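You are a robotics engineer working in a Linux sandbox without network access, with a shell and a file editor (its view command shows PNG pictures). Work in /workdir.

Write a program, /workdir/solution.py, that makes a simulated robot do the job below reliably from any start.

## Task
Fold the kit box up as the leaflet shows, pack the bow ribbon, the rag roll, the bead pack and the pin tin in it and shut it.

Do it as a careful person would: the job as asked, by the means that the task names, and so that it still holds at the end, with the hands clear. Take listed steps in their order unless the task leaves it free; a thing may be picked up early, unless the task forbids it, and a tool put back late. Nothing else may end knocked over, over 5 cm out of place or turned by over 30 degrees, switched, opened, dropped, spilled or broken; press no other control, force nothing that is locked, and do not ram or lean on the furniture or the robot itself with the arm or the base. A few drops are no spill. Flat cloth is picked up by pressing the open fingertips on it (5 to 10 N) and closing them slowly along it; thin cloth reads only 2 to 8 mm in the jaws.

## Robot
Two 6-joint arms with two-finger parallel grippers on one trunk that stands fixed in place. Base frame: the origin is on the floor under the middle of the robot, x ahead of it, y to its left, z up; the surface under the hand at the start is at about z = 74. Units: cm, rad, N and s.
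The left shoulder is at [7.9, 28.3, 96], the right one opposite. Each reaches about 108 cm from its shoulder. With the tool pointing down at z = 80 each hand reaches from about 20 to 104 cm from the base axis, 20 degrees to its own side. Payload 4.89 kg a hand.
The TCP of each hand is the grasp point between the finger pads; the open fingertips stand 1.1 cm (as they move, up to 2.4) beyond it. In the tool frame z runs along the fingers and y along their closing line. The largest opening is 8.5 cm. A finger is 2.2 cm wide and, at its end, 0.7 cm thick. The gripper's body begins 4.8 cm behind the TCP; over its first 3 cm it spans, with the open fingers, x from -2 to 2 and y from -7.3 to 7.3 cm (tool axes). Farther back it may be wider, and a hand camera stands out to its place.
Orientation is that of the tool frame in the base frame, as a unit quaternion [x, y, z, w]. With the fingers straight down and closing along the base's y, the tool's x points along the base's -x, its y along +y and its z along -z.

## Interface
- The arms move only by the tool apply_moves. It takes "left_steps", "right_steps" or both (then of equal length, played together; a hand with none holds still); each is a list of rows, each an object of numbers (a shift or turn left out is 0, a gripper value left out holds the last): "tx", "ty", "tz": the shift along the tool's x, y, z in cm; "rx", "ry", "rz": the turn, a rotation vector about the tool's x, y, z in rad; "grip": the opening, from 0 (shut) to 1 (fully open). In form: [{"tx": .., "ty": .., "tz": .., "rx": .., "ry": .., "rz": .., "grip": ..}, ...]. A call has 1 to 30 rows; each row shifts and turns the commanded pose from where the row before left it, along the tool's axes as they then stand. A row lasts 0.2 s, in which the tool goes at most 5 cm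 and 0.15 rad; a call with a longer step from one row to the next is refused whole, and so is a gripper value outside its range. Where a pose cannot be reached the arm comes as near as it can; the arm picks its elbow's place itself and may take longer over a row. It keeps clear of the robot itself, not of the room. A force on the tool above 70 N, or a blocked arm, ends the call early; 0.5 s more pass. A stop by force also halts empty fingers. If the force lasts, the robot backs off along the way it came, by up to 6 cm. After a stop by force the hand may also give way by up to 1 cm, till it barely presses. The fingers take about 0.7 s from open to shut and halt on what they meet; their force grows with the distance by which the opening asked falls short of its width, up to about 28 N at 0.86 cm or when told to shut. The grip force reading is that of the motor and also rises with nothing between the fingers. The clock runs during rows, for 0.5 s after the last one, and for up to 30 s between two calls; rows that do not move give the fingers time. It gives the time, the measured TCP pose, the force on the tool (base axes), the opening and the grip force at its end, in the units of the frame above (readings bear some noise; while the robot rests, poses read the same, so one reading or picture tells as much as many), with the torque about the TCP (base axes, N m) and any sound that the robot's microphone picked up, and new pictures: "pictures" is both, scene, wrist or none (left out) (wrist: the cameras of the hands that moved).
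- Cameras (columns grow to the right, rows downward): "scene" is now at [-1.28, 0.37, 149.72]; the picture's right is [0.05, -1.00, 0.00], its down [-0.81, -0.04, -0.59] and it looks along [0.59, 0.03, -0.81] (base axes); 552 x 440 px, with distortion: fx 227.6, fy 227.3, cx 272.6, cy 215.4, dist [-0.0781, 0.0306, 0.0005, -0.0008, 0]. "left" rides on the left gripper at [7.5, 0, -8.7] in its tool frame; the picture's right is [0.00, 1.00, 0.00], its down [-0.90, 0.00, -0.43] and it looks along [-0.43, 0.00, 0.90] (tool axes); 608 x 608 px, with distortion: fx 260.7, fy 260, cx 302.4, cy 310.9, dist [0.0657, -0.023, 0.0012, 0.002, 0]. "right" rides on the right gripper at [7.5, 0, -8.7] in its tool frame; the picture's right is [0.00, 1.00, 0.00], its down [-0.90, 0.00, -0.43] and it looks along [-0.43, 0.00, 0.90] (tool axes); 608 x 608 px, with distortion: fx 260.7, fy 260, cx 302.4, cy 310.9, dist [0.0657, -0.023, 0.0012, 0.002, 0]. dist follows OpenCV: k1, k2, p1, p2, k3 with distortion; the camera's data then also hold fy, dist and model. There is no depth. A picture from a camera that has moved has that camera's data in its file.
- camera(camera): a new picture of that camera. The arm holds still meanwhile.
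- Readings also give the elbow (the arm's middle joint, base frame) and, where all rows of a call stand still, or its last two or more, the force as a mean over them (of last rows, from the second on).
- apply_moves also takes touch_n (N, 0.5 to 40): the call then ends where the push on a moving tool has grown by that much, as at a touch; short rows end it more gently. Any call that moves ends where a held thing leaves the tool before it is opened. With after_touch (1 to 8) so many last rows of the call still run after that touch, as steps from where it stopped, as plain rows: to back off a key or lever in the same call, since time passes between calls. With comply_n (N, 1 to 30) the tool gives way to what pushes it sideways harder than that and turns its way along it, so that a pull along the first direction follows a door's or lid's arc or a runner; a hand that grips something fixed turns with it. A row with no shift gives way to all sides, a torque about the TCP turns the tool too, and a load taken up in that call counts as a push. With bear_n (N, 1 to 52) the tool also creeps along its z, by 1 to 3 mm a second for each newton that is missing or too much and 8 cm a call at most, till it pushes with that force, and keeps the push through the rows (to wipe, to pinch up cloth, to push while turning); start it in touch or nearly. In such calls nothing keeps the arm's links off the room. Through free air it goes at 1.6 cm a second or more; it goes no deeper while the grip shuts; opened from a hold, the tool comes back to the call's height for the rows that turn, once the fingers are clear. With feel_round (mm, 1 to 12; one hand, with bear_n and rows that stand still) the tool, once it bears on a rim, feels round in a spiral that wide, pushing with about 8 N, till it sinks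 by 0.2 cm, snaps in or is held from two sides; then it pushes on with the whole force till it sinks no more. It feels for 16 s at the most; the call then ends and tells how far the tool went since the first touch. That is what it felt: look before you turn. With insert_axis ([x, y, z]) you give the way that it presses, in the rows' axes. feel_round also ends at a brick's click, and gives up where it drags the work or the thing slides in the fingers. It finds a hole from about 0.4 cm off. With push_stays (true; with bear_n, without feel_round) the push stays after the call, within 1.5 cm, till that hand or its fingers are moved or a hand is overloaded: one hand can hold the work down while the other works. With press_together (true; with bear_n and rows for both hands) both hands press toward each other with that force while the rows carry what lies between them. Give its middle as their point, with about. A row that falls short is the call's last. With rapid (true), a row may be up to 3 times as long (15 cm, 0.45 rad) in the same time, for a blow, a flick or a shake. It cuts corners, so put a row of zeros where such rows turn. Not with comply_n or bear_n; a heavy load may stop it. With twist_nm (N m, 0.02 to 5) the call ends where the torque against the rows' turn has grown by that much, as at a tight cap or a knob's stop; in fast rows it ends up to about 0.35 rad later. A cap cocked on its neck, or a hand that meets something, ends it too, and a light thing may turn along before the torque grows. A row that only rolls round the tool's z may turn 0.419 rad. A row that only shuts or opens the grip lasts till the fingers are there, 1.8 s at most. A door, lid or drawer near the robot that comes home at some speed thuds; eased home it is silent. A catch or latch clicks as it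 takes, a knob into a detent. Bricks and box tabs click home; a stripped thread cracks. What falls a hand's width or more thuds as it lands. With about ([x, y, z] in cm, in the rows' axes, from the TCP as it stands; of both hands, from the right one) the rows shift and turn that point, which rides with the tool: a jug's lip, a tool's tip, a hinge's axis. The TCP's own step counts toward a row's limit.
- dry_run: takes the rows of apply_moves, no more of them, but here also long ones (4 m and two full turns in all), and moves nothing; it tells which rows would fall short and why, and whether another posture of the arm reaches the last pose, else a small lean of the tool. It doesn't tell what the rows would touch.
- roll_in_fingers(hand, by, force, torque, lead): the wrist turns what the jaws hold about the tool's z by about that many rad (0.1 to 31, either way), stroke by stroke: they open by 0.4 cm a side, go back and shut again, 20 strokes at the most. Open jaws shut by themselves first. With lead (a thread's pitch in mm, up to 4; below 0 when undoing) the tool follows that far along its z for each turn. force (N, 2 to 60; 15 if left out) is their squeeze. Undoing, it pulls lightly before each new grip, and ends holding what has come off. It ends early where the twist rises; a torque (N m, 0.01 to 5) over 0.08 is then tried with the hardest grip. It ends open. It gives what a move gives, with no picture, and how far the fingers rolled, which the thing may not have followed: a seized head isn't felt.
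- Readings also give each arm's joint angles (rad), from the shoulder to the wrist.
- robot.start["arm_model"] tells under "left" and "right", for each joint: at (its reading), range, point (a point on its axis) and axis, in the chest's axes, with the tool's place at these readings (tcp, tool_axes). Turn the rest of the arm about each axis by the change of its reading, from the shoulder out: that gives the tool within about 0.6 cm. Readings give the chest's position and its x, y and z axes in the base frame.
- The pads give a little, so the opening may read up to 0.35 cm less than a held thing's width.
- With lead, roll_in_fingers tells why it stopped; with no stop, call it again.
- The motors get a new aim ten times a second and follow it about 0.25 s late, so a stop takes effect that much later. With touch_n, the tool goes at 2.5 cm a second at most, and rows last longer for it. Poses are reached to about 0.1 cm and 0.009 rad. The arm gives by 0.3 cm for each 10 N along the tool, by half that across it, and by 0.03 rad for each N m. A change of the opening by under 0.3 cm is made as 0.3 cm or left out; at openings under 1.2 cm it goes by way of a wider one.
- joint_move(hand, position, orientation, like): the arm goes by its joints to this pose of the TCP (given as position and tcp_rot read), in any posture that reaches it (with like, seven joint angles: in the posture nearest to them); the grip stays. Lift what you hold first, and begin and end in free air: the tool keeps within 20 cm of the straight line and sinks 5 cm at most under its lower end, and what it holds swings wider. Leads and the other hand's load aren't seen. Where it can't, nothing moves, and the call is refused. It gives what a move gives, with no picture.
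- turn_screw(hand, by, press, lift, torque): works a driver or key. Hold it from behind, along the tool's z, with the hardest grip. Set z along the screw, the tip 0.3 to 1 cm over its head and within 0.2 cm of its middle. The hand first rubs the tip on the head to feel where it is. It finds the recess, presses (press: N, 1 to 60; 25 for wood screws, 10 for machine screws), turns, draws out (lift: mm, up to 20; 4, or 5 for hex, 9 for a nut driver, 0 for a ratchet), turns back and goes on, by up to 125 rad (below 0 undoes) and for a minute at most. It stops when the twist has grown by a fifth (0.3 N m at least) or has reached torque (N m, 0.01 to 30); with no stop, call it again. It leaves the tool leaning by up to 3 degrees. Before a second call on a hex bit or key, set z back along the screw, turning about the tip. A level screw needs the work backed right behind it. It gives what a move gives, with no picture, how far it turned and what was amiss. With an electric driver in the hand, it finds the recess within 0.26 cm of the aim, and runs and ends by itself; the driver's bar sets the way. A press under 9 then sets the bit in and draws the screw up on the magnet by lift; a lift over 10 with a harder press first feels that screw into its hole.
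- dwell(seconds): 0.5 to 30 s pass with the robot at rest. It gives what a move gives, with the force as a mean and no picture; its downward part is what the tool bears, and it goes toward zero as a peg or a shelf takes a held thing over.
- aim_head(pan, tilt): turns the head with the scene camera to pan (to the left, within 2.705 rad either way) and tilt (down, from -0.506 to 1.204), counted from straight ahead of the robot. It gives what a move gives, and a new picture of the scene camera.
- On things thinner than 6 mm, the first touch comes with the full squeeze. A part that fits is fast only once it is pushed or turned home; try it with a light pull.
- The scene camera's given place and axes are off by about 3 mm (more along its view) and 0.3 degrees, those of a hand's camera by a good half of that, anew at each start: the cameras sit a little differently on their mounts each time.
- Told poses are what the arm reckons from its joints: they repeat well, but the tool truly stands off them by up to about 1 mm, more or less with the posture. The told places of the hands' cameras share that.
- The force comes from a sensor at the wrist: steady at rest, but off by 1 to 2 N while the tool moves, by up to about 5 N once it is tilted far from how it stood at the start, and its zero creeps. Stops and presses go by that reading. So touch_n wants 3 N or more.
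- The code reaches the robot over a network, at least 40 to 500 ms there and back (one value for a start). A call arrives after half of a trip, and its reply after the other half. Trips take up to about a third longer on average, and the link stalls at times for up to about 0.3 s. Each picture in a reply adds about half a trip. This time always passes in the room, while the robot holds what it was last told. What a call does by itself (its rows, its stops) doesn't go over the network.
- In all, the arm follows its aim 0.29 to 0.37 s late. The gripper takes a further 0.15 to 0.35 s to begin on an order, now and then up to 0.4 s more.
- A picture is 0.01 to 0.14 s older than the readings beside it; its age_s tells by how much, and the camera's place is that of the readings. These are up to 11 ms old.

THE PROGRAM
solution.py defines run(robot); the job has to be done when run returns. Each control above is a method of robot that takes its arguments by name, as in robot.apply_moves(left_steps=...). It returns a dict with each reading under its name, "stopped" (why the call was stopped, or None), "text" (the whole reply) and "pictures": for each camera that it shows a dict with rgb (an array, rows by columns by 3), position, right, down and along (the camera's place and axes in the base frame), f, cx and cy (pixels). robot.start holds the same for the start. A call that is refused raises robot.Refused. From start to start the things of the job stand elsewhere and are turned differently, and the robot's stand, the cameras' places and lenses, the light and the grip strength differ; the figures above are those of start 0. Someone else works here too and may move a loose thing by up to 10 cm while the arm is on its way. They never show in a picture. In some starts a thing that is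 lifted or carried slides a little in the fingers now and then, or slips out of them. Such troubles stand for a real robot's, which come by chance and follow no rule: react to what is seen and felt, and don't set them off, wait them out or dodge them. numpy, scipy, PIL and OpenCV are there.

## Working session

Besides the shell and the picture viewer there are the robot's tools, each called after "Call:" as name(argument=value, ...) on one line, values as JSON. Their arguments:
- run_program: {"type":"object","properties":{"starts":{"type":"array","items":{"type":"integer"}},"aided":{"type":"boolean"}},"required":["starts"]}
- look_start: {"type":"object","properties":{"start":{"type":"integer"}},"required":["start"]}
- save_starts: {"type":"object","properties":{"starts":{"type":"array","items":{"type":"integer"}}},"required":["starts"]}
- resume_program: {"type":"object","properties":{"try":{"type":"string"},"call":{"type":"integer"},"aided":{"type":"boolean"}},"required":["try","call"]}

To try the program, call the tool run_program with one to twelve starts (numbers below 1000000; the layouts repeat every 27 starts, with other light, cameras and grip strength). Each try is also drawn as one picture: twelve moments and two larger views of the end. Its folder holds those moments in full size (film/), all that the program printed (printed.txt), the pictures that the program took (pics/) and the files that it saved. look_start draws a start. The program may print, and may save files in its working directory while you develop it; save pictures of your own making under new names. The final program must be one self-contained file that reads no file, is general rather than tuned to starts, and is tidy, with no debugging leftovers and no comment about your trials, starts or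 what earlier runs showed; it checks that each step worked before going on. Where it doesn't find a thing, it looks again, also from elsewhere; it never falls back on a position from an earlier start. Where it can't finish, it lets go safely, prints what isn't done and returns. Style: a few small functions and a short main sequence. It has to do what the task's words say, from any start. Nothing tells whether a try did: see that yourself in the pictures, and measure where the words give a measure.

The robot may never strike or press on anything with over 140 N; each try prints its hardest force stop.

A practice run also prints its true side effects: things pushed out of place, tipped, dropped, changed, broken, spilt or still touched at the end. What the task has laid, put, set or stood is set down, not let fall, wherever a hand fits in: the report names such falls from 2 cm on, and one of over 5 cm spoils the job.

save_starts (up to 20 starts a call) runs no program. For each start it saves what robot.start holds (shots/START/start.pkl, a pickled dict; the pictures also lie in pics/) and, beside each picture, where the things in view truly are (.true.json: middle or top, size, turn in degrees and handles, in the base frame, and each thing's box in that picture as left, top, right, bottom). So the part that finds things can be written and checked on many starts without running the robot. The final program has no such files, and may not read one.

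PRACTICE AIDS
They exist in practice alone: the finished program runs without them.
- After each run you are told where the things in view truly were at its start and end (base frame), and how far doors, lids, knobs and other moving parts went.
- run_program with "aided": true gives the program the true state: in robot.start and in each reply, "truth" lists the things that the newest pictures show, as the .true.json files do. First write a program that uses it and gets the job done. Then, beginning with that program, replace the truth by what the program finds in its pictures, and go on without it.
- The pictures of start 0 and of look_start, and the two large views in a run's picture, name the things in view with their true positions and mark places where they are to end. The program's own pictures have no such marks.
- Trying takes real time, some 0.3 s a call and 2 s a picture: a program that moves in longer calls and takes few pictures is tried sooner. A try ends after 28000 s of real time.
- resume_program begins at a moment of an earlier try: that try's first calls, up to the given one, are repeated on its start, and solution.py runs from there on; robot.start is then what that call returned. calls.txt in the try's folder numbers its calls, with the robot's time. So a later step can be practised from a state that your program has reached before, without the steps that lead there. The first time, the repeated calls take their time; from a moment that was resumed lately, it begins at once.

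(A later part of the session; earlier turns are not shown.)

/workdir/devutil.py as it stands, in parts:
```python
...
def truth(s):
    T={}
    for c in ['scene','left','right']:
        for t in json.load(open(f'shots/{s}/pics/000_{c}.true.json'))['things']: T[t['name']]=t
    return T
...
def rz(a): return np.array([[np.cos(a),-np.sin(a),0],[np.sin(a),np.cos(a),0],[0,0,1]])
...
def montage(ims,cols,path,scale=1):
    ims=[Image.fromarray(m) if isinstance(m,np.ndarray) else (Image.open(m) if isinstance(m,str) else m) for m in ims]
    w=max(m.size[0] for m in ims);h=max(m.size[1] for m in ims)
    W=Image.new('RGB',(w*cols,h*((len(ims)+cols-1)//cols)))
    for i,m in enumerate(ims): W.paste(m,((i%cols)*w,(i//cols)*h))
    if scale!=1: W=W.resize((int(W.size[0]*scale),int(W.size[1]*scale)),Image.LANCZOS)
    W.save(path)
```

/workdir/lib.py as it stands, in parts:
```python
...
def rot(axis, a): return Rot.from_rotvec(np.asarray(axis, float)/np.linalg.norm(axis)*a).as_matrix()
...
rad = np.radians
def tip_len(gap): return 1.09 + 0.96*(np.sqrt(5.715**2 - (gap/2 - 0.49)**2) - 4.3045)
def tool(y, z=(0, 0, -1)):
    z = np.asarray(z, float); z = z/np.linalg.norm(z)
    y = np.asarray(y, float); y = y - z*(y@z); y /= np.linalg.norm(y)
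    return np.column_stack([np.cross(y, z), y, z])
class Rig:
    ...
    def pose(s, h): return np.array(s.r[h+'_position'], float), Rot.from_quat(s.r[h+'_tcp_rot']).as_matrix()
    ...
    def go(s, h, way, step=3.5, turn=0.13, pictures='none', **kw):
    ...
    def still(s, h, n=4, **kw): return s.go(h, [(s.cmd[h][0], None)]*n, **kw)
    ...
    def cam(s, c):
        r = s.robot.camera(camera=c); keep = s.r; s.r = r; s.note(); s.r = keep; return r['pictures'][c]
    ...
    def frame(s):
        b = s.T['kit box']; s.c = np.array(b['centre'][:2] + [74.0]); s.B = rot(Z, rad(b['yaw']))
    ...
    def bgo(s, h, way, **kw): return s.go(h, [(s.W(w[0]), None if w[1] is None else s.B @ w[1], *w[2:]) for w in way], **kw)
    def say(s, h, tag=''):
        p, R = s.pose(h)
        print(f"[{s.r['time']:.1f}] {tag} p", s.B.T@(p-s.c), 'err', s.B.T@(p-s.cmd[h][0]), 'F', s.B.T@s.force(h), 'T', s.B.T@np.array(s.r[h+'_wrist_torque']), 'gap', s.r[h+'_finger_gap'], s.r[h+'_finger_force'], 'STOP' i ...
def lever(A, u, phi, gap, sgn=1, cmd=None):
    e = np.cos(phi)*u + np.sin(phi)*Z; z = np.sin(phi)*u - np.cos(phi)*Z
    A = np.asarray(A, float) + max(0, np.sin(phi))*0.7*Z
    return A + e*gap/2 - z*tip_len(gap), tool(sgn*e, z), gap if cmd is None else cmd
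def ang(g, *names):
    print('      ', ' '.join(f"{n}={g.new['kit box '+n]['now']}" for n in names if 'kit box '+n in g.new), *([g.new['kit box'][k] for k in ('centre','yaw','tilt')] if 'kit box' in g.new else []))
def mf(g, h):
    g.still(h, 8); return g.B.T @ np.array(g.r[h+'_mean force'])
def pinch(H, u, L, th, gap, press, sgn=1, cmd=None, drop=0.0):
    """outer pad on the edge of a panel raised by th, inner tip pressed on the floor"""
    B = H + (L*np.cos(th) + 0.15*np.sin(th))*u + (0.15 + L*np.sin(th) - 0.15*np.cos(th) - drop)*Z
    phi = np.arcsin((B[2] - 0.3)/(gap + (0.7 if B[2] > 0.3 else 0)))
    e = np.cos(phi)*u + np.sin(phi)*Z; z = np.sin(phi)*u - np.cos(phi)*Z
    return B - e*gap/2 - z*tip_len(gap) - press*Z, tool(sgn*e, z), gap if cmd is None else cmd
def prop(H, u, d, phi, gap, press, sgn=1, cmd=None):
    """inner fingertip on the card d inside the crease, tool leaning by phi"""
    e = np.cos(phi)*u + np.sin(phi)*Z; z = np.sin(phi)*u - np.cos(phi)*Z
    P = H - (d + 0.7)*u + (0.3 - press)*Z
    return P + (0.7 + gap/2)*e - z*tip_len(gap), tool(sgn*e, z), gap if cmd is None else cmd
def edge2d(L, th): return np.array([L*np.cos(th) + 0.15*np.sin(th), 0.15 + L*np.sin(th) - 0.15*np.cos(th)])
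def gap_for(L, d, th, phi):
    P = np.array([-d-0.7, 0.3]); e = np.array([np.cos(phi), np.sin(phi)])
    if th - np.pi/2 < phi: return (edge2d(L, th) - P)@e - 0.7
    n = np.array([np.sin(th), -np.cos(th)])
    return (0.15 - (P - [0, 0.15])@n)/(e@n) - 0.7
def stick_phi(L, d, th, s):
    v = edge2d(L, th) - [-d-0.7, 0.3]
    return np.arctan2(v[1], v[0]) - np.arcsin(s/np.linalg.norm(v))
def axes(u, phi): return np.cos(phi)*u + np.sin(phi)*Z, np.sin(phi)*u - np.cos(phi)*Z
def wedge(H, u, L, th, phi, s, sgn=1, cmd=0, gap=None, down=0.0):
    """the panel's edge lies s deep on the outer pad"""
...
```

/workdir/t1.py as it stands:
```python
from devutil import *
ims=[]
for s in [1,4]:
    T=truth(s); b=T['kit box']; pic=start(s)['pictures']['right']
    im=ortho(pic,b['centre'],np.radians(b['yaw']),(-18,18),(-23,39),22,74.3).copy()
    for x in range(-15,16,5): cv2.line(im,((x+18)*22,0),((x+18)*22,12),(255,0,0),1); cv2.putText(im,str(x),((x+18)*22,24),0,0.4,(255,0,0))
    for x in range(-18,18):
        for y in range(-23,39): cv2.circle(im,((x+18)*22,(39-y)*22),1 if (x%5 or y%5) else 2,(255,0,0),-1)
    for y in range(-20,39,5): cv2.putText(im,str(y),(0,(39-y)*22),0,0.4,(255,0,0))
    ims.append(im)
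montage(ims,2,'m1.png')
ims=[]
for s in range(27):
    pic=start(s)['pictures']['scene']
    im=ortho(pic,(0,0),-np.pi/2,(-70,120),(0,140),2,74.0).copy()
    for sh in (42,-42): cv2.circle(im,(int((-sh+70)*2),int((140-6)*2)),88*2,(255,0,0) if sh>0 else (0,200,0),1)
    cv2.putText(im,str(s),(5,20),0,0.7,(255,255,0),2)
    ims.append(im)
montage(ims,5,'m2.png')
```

```bash
cd /workdir && python3 t1.py && python3 -c "
from devutil import *
for s in range(27):
    T=truth(s); b=T['kit box']; B=rz(np.radians(b['yaw'])); c=np.array(b['centre'])
    def rel(n):
        t=T.get(n)
        if not t: return None
        p=B.T@(np.array(t['centre'])-c); return (round(p[0]),round(p[1]),round((t['yaw']-b['yaw']+90)%180-90))
    lf=[n for n in T if 'leaf' in n]
    print(s,b['centre'][:2],b['yaw'],'board',rel('goods board'),'leaf',rel(lf[0]) if lf else None,'L',np.round((B.T@(np.array([6,42,0])-c))[:2]),'R',np.round((B.T@(np.array([6,-42,0])-c))[:2]), [n for n in T if not n.startswith('kit') and n not in ('goods board','bow ribbon','rag roll','bead pack','pin tin') and 'leaf' not in n])
"
```

```text
0 [75.0, -6.9] -140.0 board (4, -31, -64) leaf None L [ 21. -82.] R [ 75. -17.] []
1 [47.4, -51.3] 170.0 board (-3, -36, -64) leaf None L [ 57. -85.] R [42. -2.] []
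2 [72.4, -25.8] -124.0 board (-17, -29, 86) leaf None L [-19. -93.] R [ 51. -46.] []
3 [75.6, -17.0] -137.0 board (-4, -30, 84) leaf None L [ 11. -91.] R [ 68. -29.] []
4 [40.0, -56.5] 175.0 board (-13, -39, -61) leaf None L [ 42. -95.] R [ 35. -11.] []
5 [34.8, -53.3] -171.0 board None leaf None L [ 14. -99.] R [ 27. -16.] []
6 [43.6, -53.3] 157.0 board None leaf (-31, -6, -69) L [ 72. -73.] R [39.  4.] []
7 [34.6, -58.5] -174.0 board (-10, -33, 79) leaf None L [  18. -103.] R [ 27. -19.] []
8 [69.8, -23.9] -154.0 board (5, -28, 83) leaf None L [ 28. -87.] R [ 65. -12.] []
9 [33.5, -54.4] -174.0 board (-10, -33, 82) leaf None L [ 17. -99.] R [ 26. -15.] []
10 [72.1, -7.5] -132.0 board (-23, -34, 57) leaf None L [  7. -82.] R [ 70. -26.] []
11 [37.0, -53.4] -172.0 board None leaf None L [ 17. -99.] R [ 29. -16.] []
12 [69.2, 5.5] -160.0 board (1, -31, 83) leaf None L [ 47. -56.] R [76. 23.] []
13 [74.2, -4.8] -125.0 board None leaf None L [  1. -83.] R [ 70. -35.] []
14 [69.3, -9.6] -134.0 board (-9, -29, 80) leaf None L [  7. -81.] R [ 67. -23.] []
15 [78.1, -14.9] -146.0 board (-6, -34, -66) leaf None L [ 28. -87.] R [ 75. -18.] []
16 [33.7, -49.9] 176.0 board (-3, -27, -90) leaf None L [ 34. -90.] R [28. -6.] []
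17 [76.5, -22.9] -141.0 board (-16, -40, 65) leaf None L [ 14. -95.] R [ 67. -30.] []
18 [39.3, -65.2] 172.0 board None leaf (-31, 0, 84) L [  48. -102.] R [ 36. -18.] []
19 [82.1, -25.6] -148.0 board (-9, -40, -44) leaf None L [ 29. -98.] R [ 73. -26.] []
20 [34.0, -62.3] -179.0 board (-5, -39, -60) leaf (-33, 7, -88) L [  26. -105.] R [ 28. -21.] []
21 [45.4, -60.4] -157.0 board (-16, -35, 83) leaf None L [  -4. -110.] R [ 29. -32.] []
22 [76.8, -3.7] -175.0 board (17, -26, -37) leaf None L [ 67. -52.] R [74. 32.] []
23 [44.7, -61.0] 155.0 board None leaf None L [ 79. -77.] R [43. -1.] []
24 [47.4, -55.4] -151.0 board (-15, -31, 70) leaf None L [ -11. -105.] R [ 30. -32.] []
25 [36.0, -55.0] 158.0 board (5, -34, -71) leaf None L [ 64. -79.] R [33. -1.] []
26 [36.0, -55.6] -161.0 board None leaf None L [  -3. -102.] R [ 24. -23.] []
```

View /workdir/m2.png

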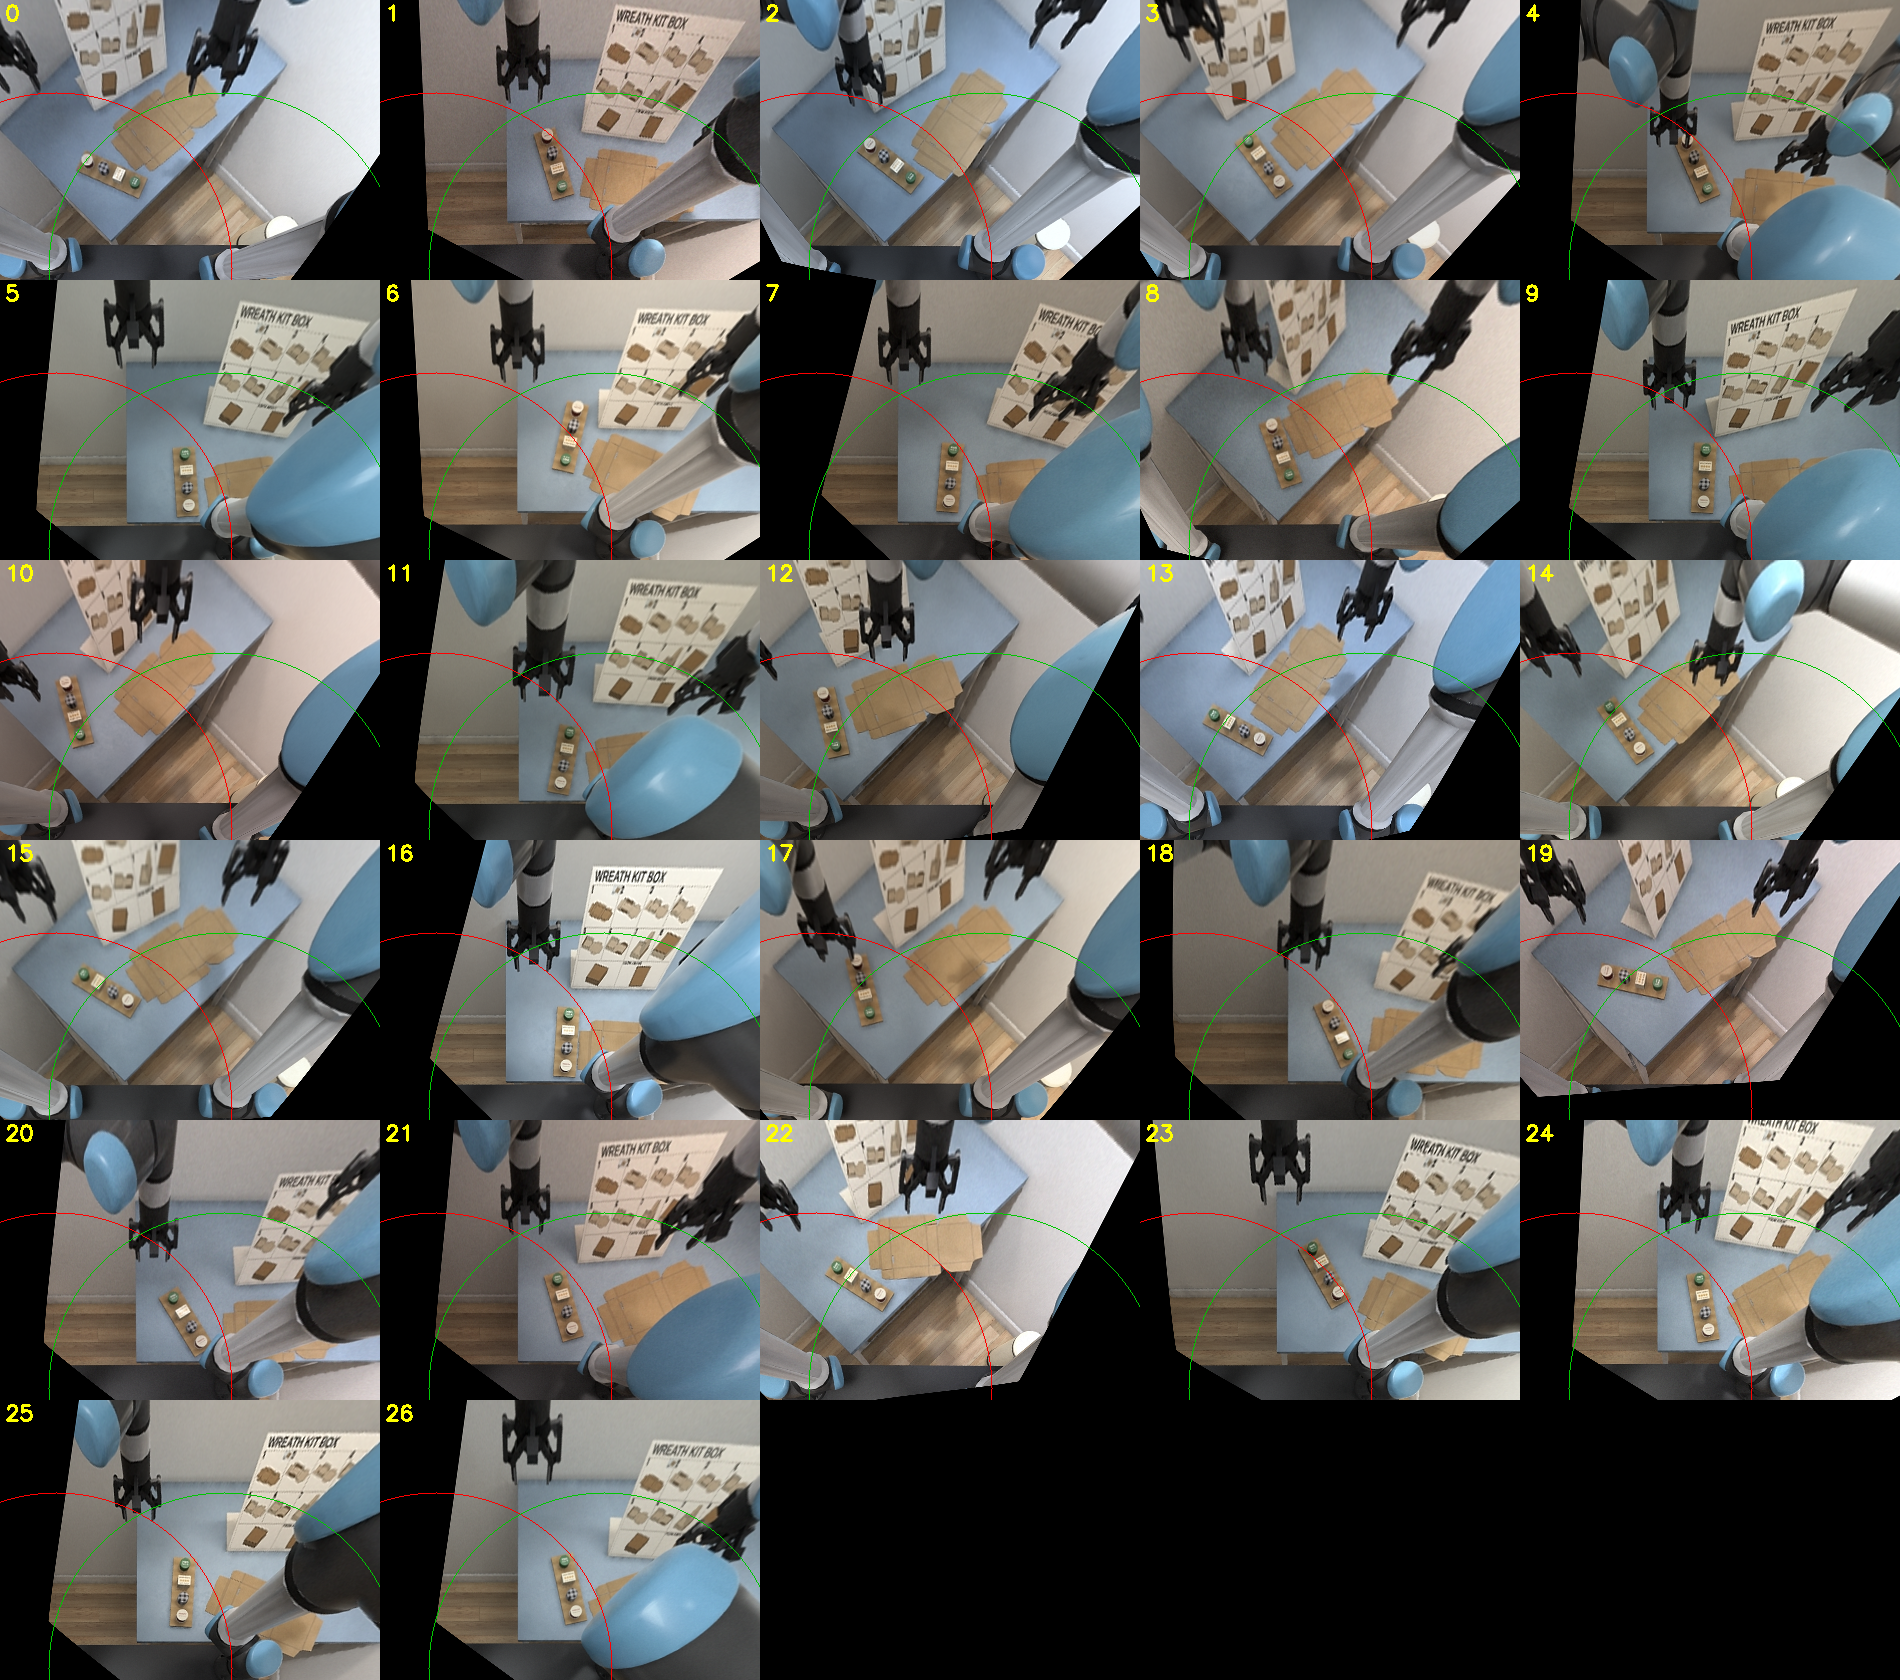

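```bash
cd /workdir && python3 -c "
from devutil import *
montage(['runs/012_start1/film/01_5s.png','runs/009_start2/film/'+sorted(__import__('os').listdir('runs/009_start2/film'))[5],'shots/5/pics/000_scene.png','shots/21/pics/000_scene.png'],2,'m1.png')
"
```

```text
(no output)
```

View /workdir/m1.png

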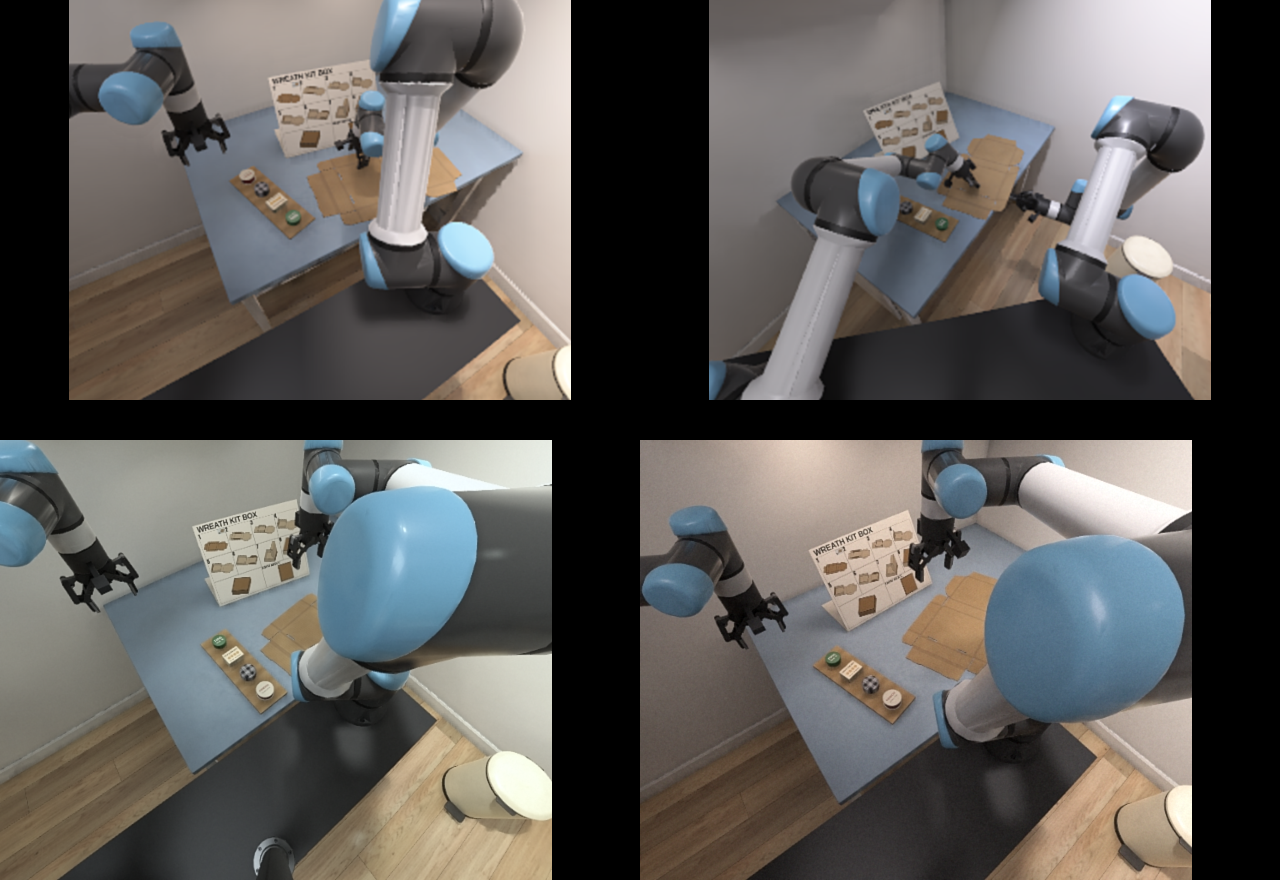

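```bash
cd /workdir && cat > t2.py <<'E'
from devutil import *
G=['bow ribbon','rag roll','bead pack','pin tin']
for s in range(27):
    T=truth(s); P=np.array([T[n]['centre'][:2] for n in G if n in T])
    if 'goods board' in T: c=np.array(T['goods board']['centre'][:2]); yw=T['goods board']['yaw']
    elif len(P)==4: c=P.mean(0); d=P[0]-P[-1]; yw=np.degrees(np.arctan2(d[1],d[0]))+90
    else: print(s,'?',len(P)); continue
    Bd=rz(np.radians(yw))[:2,:2]
    b=T['kit box']
    best=None
    for yaw in range(-210,-120,5):
      B=rz(np.radians(yaw))[:2,:2]
      for x in np.arange(30,80,1.):
        for y in np.arange(-60,10,.5):
          pin=np.array([x,y])+B@[0,17.5]; d=np.linalg.norm(pin-[6,42])
          if best and d>best[0]: continue
          if b['centre'][0]<55 and (not 165<=yaw%360<=195 or abs(x-b['centre'][0])>6): continue
          if b['centre'][0]>55 and (abs((yaw-b['yaw']+180)%360-180)>10 or abs((B.T@(np.array([x,y])-b['centre'][:2]))[0])>4): continue
          e=np.array([[u,-9.4] for u in np.linspace(-10.3,10.3,9)])@B.T+[x,y]
          q=(e-c)@Bd; q=q*np.sign((np.array(b['centre'][:2])-c)@Bd[:,0])
          if np.all((q[:,0]>5.5+1)): best=(d,x,y,yaw)
    print(s,c.round(),round(yw),b['centre'][:2],np.round(best,1))
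E
python3 t2.py
```

```text
0 [52. 14.] 156 [75.0, -6.9] [  89.8   71.     6.  -150. ]
1 [ 57. -17.] 106 [47.4, -51.3] [ 105.   42.  -38. -165.]
2 [58.  5.] 142 [72.4, -25.8] [  98.4   63.   -15.5 -130. ]
3 [58.  8.] -53 [75.6, -17.0] [  94.    65.    -7.5 -145. ]
4 [ 56. -18.] 114 [40.0, -56.5] [ 110.3   46.   -45.5 -195. ]
5 [ 39. -23.] -87 [34.8, -53.3] [ 102.4   30.   -40.  -180. ]
6 [ 61. -25.] 77 [43.6, -53.3] [  99.3   38.   -36.5 -195. ]
7 [ 41. -24.] -95 [34.6, -58.5] [ 101.5   30.   -39.5 -185. ]
8 [53. -1.] 109 [69.8, -23.9] [  96.4   63.   -14.5 -160. ]
9 [ 40. -21.] -92 [33.5, -54.4] [  99.   30.  -37. -185.]
10 [62. 32.] 105 [72.1, -7.5] [  70.6   46.     7.  -125. ]
11 [ 40. -21.] 259 [37.0, -53.4] [  97.7   31.   -36.  -190. ]
12 [58. 34.] 103 [69.2, 5.5] [  79.5   65.     9.5 -170. ]
13 [55. 21.] -28 [74.2, -4.8] [  87.7   66.     5.5 -125. ]
14 [55. 17.] -54 [69.3, -9.6] [  85.1   58.    -1.5 -140. ]
15 [64. 16.] -32 [78.1, -14.9] [  98.2   76.    -2.5 -155. ]
16 [ 39. -24.] -94 [33.7, -49.9] [ 101.4   30.   -40.  -190. ]
17 [64. 18.] 104 [76.5, -22.9] [  84.   53.   -5. -135.]
18 [ 43. -28.] 114 [39.3, -65.2] [ 113.9   44.   -50.  -195. ]Traceback (most recent call last):
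  File "/workdir/t2.py", line 22, in <module>
    print(s,c.round(),round(yw),b['centre'][:2],np.round(best,1))
                                                ~~~~~~~~^^^^^^^^
    return _wrapfunc(a, 'round', decimals=decimals, out=out)
    return _wrapit(obj, method, *args, **kwds)
    result = getattr(arr, method)(*args, **kwds)
TypeError: unsupported operand type(s) for *: 'NoneType' and 'float'
```

```bash
cd /workdir && python3 - <<'E'
src=open('lib.py').read()
src=src[:src.index('def lever(')]
src+='''
def ang(g, *names):
    print('      ', ' '.join(f"{n}={g.new['kit box '+n]['now']}" for n in names if 'kit box '+n in g.new), *([g.new['kit box'][k] for k in ('centre','yaw','tilt')] if 'kit box' in g.new else []))
def mf(g, h):
    g.still(h, 8); return g.B.T @ np.array(g.r[h+'_mean force'])
def unit(v): v = np.asarray(v, float); return v/np.linalg.norm(v)
def at(tip, R, gap=0): return np.asarray(tip, float) - R[:, 2]*tip_len(gap), R, gap
def corners(R, gap=0): return np.array([[a*1.1, b*(gap/2 + 0.7), 0] for a in (-1, 1) for b in (-1, 1)]) @ R.T
def pin_pose(P, az, lean, gap=8.5, press=0.0):
    az = unit(az); z = -np.cos(lean)*Z - np.sin(lean)*az
    R = tool(np.cross(Z, az), z)
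    if R[:, 0] @ az > 0: R = tool(-np.cross(Z, az), z)
    k = corners(R, gap); low = k[np.argsort(k[:, 2])[:2]].mean(0)
    return at(np.asarray(P, float) - low - press*Z, R, gap)
def worker(u, roll, gam, al=0.0):
    """shut fingers; roll 0: camera outward"""
    t = np.cross(Z, u)
    R = np.column_stack([u, -t, -Z]) @ rot(Z, roll)
    return rot(t, al) @ rot(u, -gam) @ R
def corner_at(K, R, u, n):
    """leading low corner at K, then backed off along n till no corner is beyond K"""
    k = corners(R); c = k[np.argmin(k @ (u + Z))]
    t = np.cross(Z, u)
    if abs(R[:, 2] @ t) < 0.05: c = c - t*(c @ t)
    return at(K - c + n*max(0, np.max((c - k) @ n)), R)
'''
open('lib.py','w').write(src)
E
cat > exp.py <<'E'
def sweep_way(H, u, L, th0, ths, roll, gam, al_end, dl=0.25, zc=0.08):
    way = []; r = L*(1 - np.sin(th0)) + zc - 0.15
    for th in ths:
        n = np.sin(th)*u - np.cos(th)*Z; d = np.cos(th)*u + np.sin(th)*Z
        al = al_end*np.clip((th - rad(60))/rad(50), 0, 1); R = worker(u, roll, gam, al)
        if th + al < np.pi/2:
            E = H + 0.15*Z + L*d + 0.15*n; s = L*np.sin(th0) - zc
            K = E - s*(np.cos(al)*Z + np.sin(al)*u) - dl*np.interp(th, rad([40, 80]), [1, 0.3])*u
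            way.append(corner_at(K, R, u, u*0))
        else: way.append(corner_at(H + 0.15*Z + r*d + 0.1*n, R, u, n))
    return way
def run(robot):
    g = Rig(robot); g.frame()
    def show(h, tag, *nm): g.cam(h); g.say(h, tag); ang(g, *nm)
    def now(nm): return rad(g.T['kit box '+nm]['now'])
    P = np.array([0, -2, 0.3])
    g.bgo('left', [pin_pose(P + 3*Z, -Y, rad(30), 6)]); g.bgo('left', [pin_pose(P, -Y, rad(30), 6), pin_pose(P, -Y, rad(30), 6, 1.0)], step=0.7)
    print(mf(g, 'left')); g.say('left', 'pin')
    h = 'right'
    for nm, u, roll, gam, goals in (('right side', X, np.pi/2, 0, (90, 90, 140, 155, 165)), ('left side', -X, np.pi, rad(-15), (157,))):
        H = 10.15*u + 3*Y; L = 5.35; R = worker(u, roll, gam)
        def K(x, z): return corner_at(H + x*u + z*Z, R, u, 0*u)
        g.go(h, [(g.cmd[h][0]*[1, 1, 0] + 100*Z, None, 0)])
        g.bgo(h, [K(L + 0.6, 15)]); g.bgo(h, [K(L + 0.6, 2), K(L + 0.6, 0.08)], step=1.5); g.still(h, 2); g.say(h, 'down')
        g.bgo(h, [K(L - 0.25, 0.08)], step=0.2); print(mf(g, h)); g.say(h, 'edge')
        for a, b in ((0, 10), (10, 20), (20, 30)):
            g.bgo(h, sweep_way(H, u, L, 0.0, rad(np.linspace(a, b, 4)[1:]), roll, gam, 0)); show(h, f'lift {b}', nm)
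        g.bgo(h, [K(L + 0.8, 2.8)]); show(h, 'free', nm)
        th0 = now(nm); g.frame()
        for i, goal in enumerate(goals):
            a = now(nm); al_end = rad(20)
            w = sweep_way(H, u, L, th0, np.linspace(a, rad(goal), 16), roll, gam, al_end)
            if i == 0: g.bgo(h, [K(L + 0.6, 0.08)], step=1); g.bgo(h, w[:1], step=0.3)
            g.bgo(h, w[:6]); show(h, 'part', nm); g.bgo(h, w[6:]); print(mf(g, h)); show(h, f'at {goal}', nm)
            if i == 1: robot.dwell(seconds=25); print(mf(g, h))
            back = sweep_way(H, u, L, th0, np.linspace(rad(goal), rad(0.55*goal - 18), 12), roll, gam, al_end, dl=0)
            g.bgo(h, back); show(h, 'rest', nm)
        g.go(h, [(g.cmd[h][0] + 8*Z, None)])
        g.say('left', 'pin')
E
cat lib.py exp.py > solution.py
```

```text
(no output)
```

Call:
run_program(starts=[14], aided=true)

```text
start 14: the program ran to its end; ended at 180 s after 81 calls; force stops 0; side effects: kit is still touched; picture: runs/013_start14/film.png
truly, at the start (base frame, cm): kit box middle [69.3, -9.6, 74.1], turned -134.0 degrees; bow ribbon middle [44.9, 9.8, 76.1], turned -54.0 degrees; kit box inside top [69.4, -9.7, 74.3], turned -134.0 degrees; rag roll middle [51.8, 14.8, 76.2], turned -54.0 degrees; bead pack middle [58.5, 19.6, 76.1], turned -54.0 degrees; pin tin middle [65.2, 24.4, 76.0], turned -54.0 degrees; kit box right front ear middle [52.0, -10.7, 74.1], turned to -0.0 degrees (shut 90.0, open 0.0); kit box right side middle [60.4, -18.8, 74.1], turned to -0.0 degrees (shut 90.0, open 0.0); kit box front wall middle [60.8, -1.4, 74.1], turned to -0.0 degrees (shut 90.0, open 0.0); kit box wall top middle [58.6, 0.7, 74.1], turned to -0.0 degrees (shut 90.0, open 0.0); kit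 box right back ear middle [68.9, -26.9, 74.1], turned to 0.0 degrees (shut 90.0, open 0.0); goods board middle [55.1, 17.1, 74.4], turned -54.0 degrees; kit box inner wall middle [56.5, 2.7, 74.1], turned to -0.0 degrees (shut 90.0, open 0.0); kit box back wall middle [77.8, -17.8, 74.1], turned to -0.0 degrees (shut 90.0, open 0.0); kit box left front ear middle [69.7, 7.8, 74.1], turned to -0.0 degrees (shut 90.0, open 0.0); kit box left side middle [78.2, -0.3, 74.1], turned to 0.0 degrees (shut 90.0, open 0.0)
truly, at the end (base frame, cm): kit box middle [69.3, -9.6, 74.1], turned -134.0 degrees; bow ribbon middle [44.9, 9.8, 76.1], turned -54.0 degrees; kit box inside top [69.4, -9.8, 74.3], turned -134.0 degrees; rag roll middle [51.8, 14.8, 76.2], turned -54.0 degrees; bead pack middle [58.5, 19.6, 76.1], turned -54.0 degrees; pin tin middle [65.2, 24.4, 76.0], turned -54.0 degrees; kit box front wall middle [60.8, -1.4, 74.1], turned to 0.0 degrees (shut 90.0, open 0.0); kit box left side middle [78.2, -0.4, 74.2], turned to 0.1 degrees (shut 90.0, open 0.0); kit box wall top middle [58.6, 0.6, 74.2], turned to -0.0 degrees (shut 90.0, open 0.0); kit box right side middle [60.4, -18.9, 74.2], turned to 0.0 degrees (shut 90.0, open 0.0); kit box back wall middle [77.8, -17.9, 74.1], turned to 0.0 degrees (shut 90.0, open 0.0); kit box inner wall middle [56.5, 2.7, 74.2], turned to -0.0 degrees (shut 90.0, open 0.0); kit box left front ear middle [69.7, 7.7, 74.2], turned to -0.0 degrees (shut 90.0, open 0.0); kit box right front ear middle [51.9, -10.7, 74.2], turned to 0.0 degrees (shut 90.0, open 0.0); kit box left back ear middle [86.6, -8.6, 74.2], turned to 0.0 degrees (shut 90.0, open 0.0); kit box lid middle [85.9, -25.7, 74.1], turned to -0.0 degrees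 (shut 90.0, open 0.0)
truly, parts that move: kit box right front ear turns from 90 (shut) to 0 (open) degrees: -0 at the start, -0 to -0 on the way, 0 at the end; kit box right side turns from 90 (shut) to 0 (open) degrees: -0 at the start, -0 to -0 on the way, 0 at the end; kit box front wall turns from 90 (shut) to 0 (open) degrees: -0 at the start, -0 to -0 on the way, 0 at the end; kit box wall top turns from 90 (shut) to 0 (open) degrees: -0 at the start, -0 to -0 on the way, -0 at the end; kit box right back ear turns from 90 (shut) to 0 (open) degrees: 0 at the start, 0 to 0 on the way, 0 at the end; kit box inner wall turns from 90 (shut) to 0 (open) degrees: -0 at the start, -0 to -0 on the way, -0 at the end; kit box back wall turns from 90 (shut) to 0 (open) degrees: -0 at the start, -0 to -0 on the way, 0 at the end; kit box left front ear turns from 90 (shut) to 0 (open) degrees: -0 at the start, -0 to -0 on the way, -0 at the end
[-0.02 -0.02  0.11] F [-0.13  0.43  0.1 ] T [-0.09 -0.01  0.  ] gap 0.0 20.5 
       right side=0.0 [69.3, -9.6, 74.1] -134.0 0
[123.4] part p [13.79  2.97  7.06] err [-0.07 -0.03  0.11] F [ 0.22  0.49 -0.1 ] T [-0.08  0.05 -0.03] gap 0.0 20.2 
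       right side=0.0 [69.3, -9.6, 74.1] -134.0 0
[-0.1   0.58  0.49]
[129.8] at 165 p [6.59 3.   3.84] err [-0.01 -0.    0.07] F [-0.06  0.5   0.4 ] T [-0.08 -0.01  0.01] gap 0.0 20.2 
       right side=0.0 [69.3, -9.6, 74.1] -134.0 0
[133.9] rest p [12.8   3.02  7.77] err [-0.    0.02  0.12] F [-0.35  0.36  0.4 ] T [-0.08 -0.02  0.  ] gap 0.0 20.5 
       right side=0.0 [69.3, -9.6, 74.1] -134.0 0
[136.2] pin p [-0.03 -1.88  2.31] err [-0.03  0.11  0.83] F [-0.35  0.36 16.2 ] T [ 0.02 -0.08 -0.02] gap 6.2 4.2 
   ! right hand out of reach, approached as far as the arm can: row 13 (row 13: joint 3 at its end (1 is at the shoulder); short by 0.4 cm and 0.017 rad)
[146.7] down p [-17.07   2.91   2.73] err [ 0.13 -0.04  0.13] F [-0.27  0.99  0.2 ] T [-0.11 -0.03 -0.01] gap 0.0 19.9 
[-7.56  1.34 -0.65]
[151.6] edge p [-16.48   2.93   2.78] err [-0.13 -0.03  0.18] F [-7.4   1.33 -0.5 ] T [-0.1   0.1  -0.02] gap 0.0 19.9 
[153.3] lift 10 p [-16.12   2.92   3.62] err [ 0.17 -0.03  0.09] F [-0.34  0.78 -0.4 ] T [-0.15 -0.03  0.  ] gap 0.0 19.9 
       left side=0.4 [69.3, -9.6, 74.1] -134.0 0
[155.8] lift 20 p [-15.97   2.92   4.54] err [ 0.11 -0.03  0.1 ] F [-0.34  0.78 -0.3 ] T [-0.14 -0.01 -0.02] gap 0.0 19.5 
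       left side=0.4 [69.3, -9.6, 74.1] -134.0 0
[158.2] lift 30 p [-15.62   2.92   5.45] err [ 0.09 -0.03  0.15] F [-0.4   1.14 -0.3 ] T [-0.18 -0.03 -0.01] gap 0.0 20.1 
       left side=0.3 [69.3, -9.6, 74.1] -134.0 0
[160.3] free p [-17.27   2.91   5.46] err [ 0.13 -0.04  0.14] F [-0.19  1.06 -0.3 ] T [-0.13 -0.    0.  ] gap 0.0 20.3 
       left side=0.3 [69.3, -9.6, 74.1] -134.0 0
[166.6] part p [-14.32   2.89   6.93] err [ 0.11 -0.06  0.05] F [-0.34  0.64 -0.4 ] T [-0.13 -0.04 -0.02] gap 0.0 19.5 
       left side=0.1 [69.3, -9.6, 74.1] -134.0 0
[ 0.12  0.74 -0.31]
[172.9] at 157 p [-7.14  2.93  4.39] err [ 0.11 -0.02  0.1 ] F [ 0.15  0.7  -0.2 ] T [-0.11  0.02 -0.03] gap 0.0 19.9 
       left side=0.1 [69.3, -9.6, 74.1] -134.0 0
[177.2] rest p [-13.41   2.9    7.67] err [ 0.1  -0.05  0.1 ] F [ 0.16  0.99 -0.1 ] T [-0.11  0.03 -0.01] gap 0.0 20.5 
       left side=0.1 [69.3, -9.6, 74.1] -134.0 0
[179.6] pin p [ 0.01 -1.88  2.31] err [0.01 0.11 0.83] F [ 0.21 -0.22 15.9 ] T [ 0.01 -0.18 -0.07] gap 6.2 4.7
```

```bash
cd /workdir && head -14 runs/013_start14/printed.txt | cut -c1-200; ls runs/013_start14/pics | grep png | head -30 | tr '\n' ' '; python3 -c "
from devutil import *
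import glob
f=sorted(glob.glob('runs/013_start14/pics/*right.png'))
montage([f[1],f[-7],'runs/013_start14/film/'+sorted(__import__('os').listdir('runs/013_start14/film'))[10]],3,'m1.png')"
```

```text
[ 0.46 -3.83 17.49]
[10.5] pin p [ 0.   -1.97  2.38] err [0.   0.02 0.9 ] F [ 0.43 -3.9  17.7 ] T [-0.12 -0.15 -0.01] gap 6.12 5.3 
[20.0] down p [16.78  2.97  2.56] err [-0.02 -0.03  0.06] F [ 0.57 -0.01  0.8 ] T [-0.01  0.09  0.  ] gap 0.0 20.8 
[0.44 0.33 0.2 ]
[24.8] edge p [15.96  2.99  2.59] err [ 0.01 -0.01  0.09] F [0.5  0.34 0.3 ] T [-0.05  0.08  0.  ] gap 0.0 20.1 
[26.4] lift 10 p [15.85  2.96  3.5 ] err [-0.04 -0.04  0.06] F [ 0.    0.28 -0.3 ] T [-0.03  0.04  0.  ] gap 0.0 20.2 
       right side=0.0 [69.3, -9.6, 74.1] -134.0 0
[28.8] lift 20 p [15.65  2.99  4.41] err [-0.03 -0.01  0.07] F [ 0.5  0.2 -0.4] T [-0.05  0.09 -0.01] gap 0.0 20.3 
       right side=0.0 [69.3, -9.6, 74.1] -134.0 0
[31.1] lift 30 p [15.3   2.97  5.24] err [-0.01 -0.03  0.04] F [ 0.36  0.35 -0.2 ] T [-0.05  0.06 -0.02] gap 0.0 19.8 
       right side=0.0 [69.3, -9.6, 74.1] -134.0 0
[33.0] free p [17.    2.96  5.3 ] err [-0.   -0.04  0.08] F [-0.63  0.22  0.1 ] T [-0.03 -0.07  0.  ] gap 0.0 20.1 
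       right side=0.0 [69.3, -9.6, 74.1] -134.0 0
[40.1] part p [15.32  3.02  5.26] err [0.01 0.02 0.06] F [ 0.5  0.2 -0.1] T [-0.04  0.11 -0.02] gap 0.0 20.2 
000_left.png 000_right.png 000_scene.png 014_right.png 017_right.png 019_right.png 021_right.png 026_right.png 030_right.png 033_right.png 035_right.png 039_right.png 045_right.png 047_right.png 051_right.png 054_right.png 056_right.png 060_right.png 063_right.png 065_right.png 069_right.png 072_right.png 083_right.png 085_right.png 087_right.png 090_right.png 094_right.png 098_right.png 100_right.png 
```

View /workdir/m1.png

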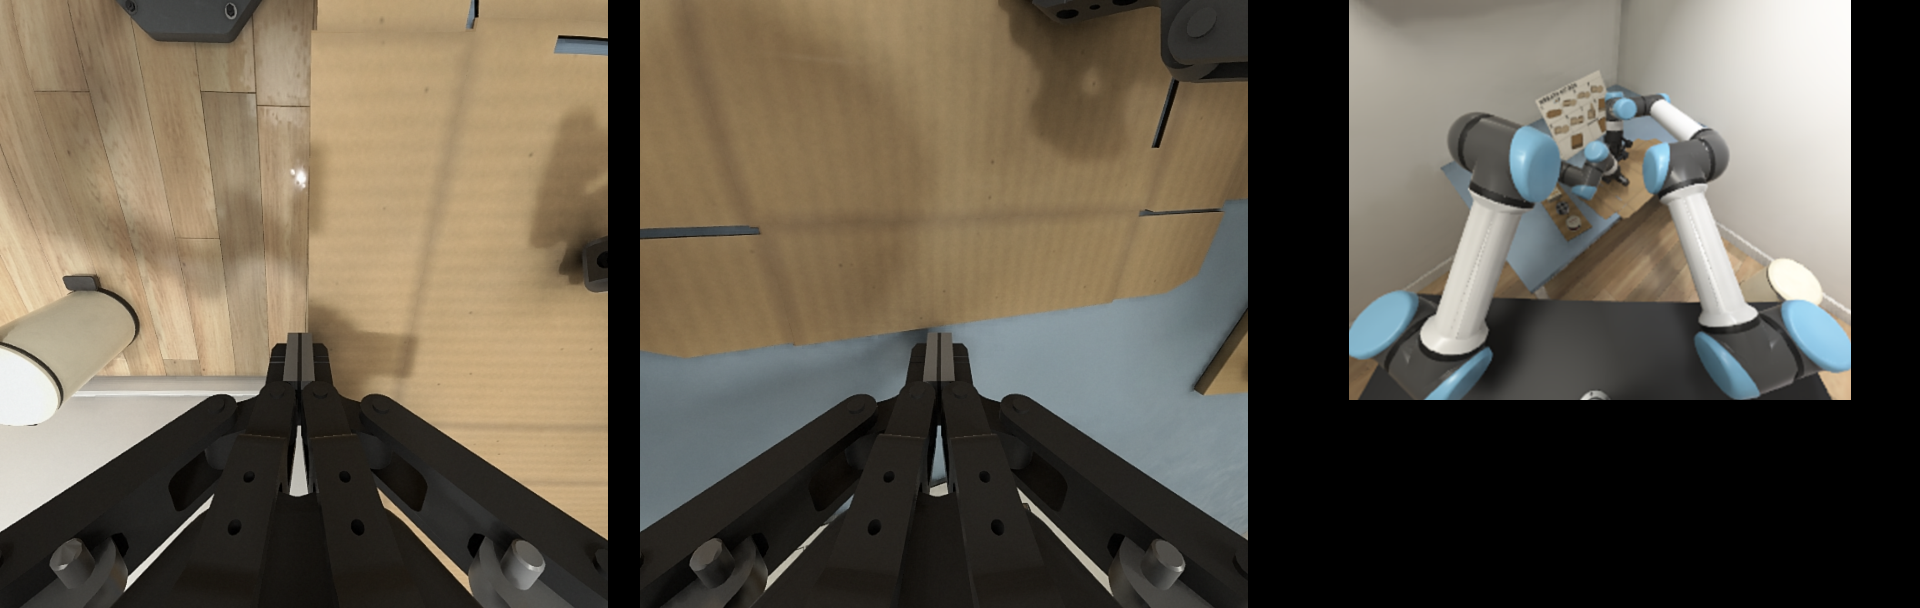

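```bash
cd /workdir && cat > exp.py <<'E'
def run(robot):
    g = Rig(robot); g.frame()
    def show(h, tag, *nm): g.cam(h); g.say(h, tag); ang(g, *nm)
    def now(nm): return rad(g.T['kit box '+nm]['now'])
    def here(h): p, R = g.pose(h); return g.B.T @ (p - g.c)
    P = np.array([0, -2, 0.3])
    g.bgo('left', [pin_pose(P + 3*Z, -Y, rad(30), 6)]); g.bgo('left', [pin_pose(P, -Y, rad(30), 6), pin_pose(P, -Y, rad(30), 6, 1.3)], step=0.7)
    print(mf(g, 'left')); g.say('left', 'pin')
    h = 'right'; nm = 'left side'; u = -X
    g.go(h, [(g.cmd[h][0]*[1, 1, 0] + 100*Z, None, 0)])
    for roll, gam, dl in ((np.pi, 0, 0.25), (np.pi, rad(-15), 0.25), (np.pi/2, 0, 0.25), (np.pi/2, rad(-15), 0.25), (np.pi, 0, 0.4)):
        print('==== roll', roll, 'gam', gam)
        H = 10.15*u + 3*Y; L = 5.35; R = worker(u, roll, gam)
        def K(x, z): return corner_at(H + x*u + z*Z, R, u, 0*u)
        g.bgo(h, [K(L + 1.0, 6)]); g.bgo(h, [K(L + 1.0, 0.6)], step=1.5)
        g.bgo(h, [K(L + 1.0, -0.5)], step=0.15, touch_n=3); print('table', here(h) - K(L + 1.0, 0)[0], mf(g, h))
        z0 = (here(h) - K(L + 1.0, 0)[0])[2]
        g.bgo(h, [K(L + 1.0, z0)]); g.bgo(h, [K(L - 0.8, z0)], step=0.15, touch_n=4); print('edge', here(h) - K(L, 0)[0], mf(g, h))
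        x0 = (here(h) - K(L, 0)[0]) @ u
        g.bgo(h, [K(L + x0 - dl, z0)], step=0.2); print('push', here(h) - K(L, 0)[0], mf(g, h))
        for t in (2, 4, 7, 11):
            g.bgo(h, [K(L*np.cos(rad(t)) + x0 - dl, z0 + L*np.sin(rad(t)))], step=0.2); f = mf(g, h); g.cam(h); print(t, here(h) - K(L, 0)[0], f, np.degrees(now(nm)))
        g.bgo(h, [K(L + 1.0, 1.5)]); g.bgo(h, [K(L + 1.0, 6)]); g.cam(h); g.frame(); print('rest', np.degrees(now(nm)))
E
cat lib.py exp.py > solution.py
```

```text
(no output)
```

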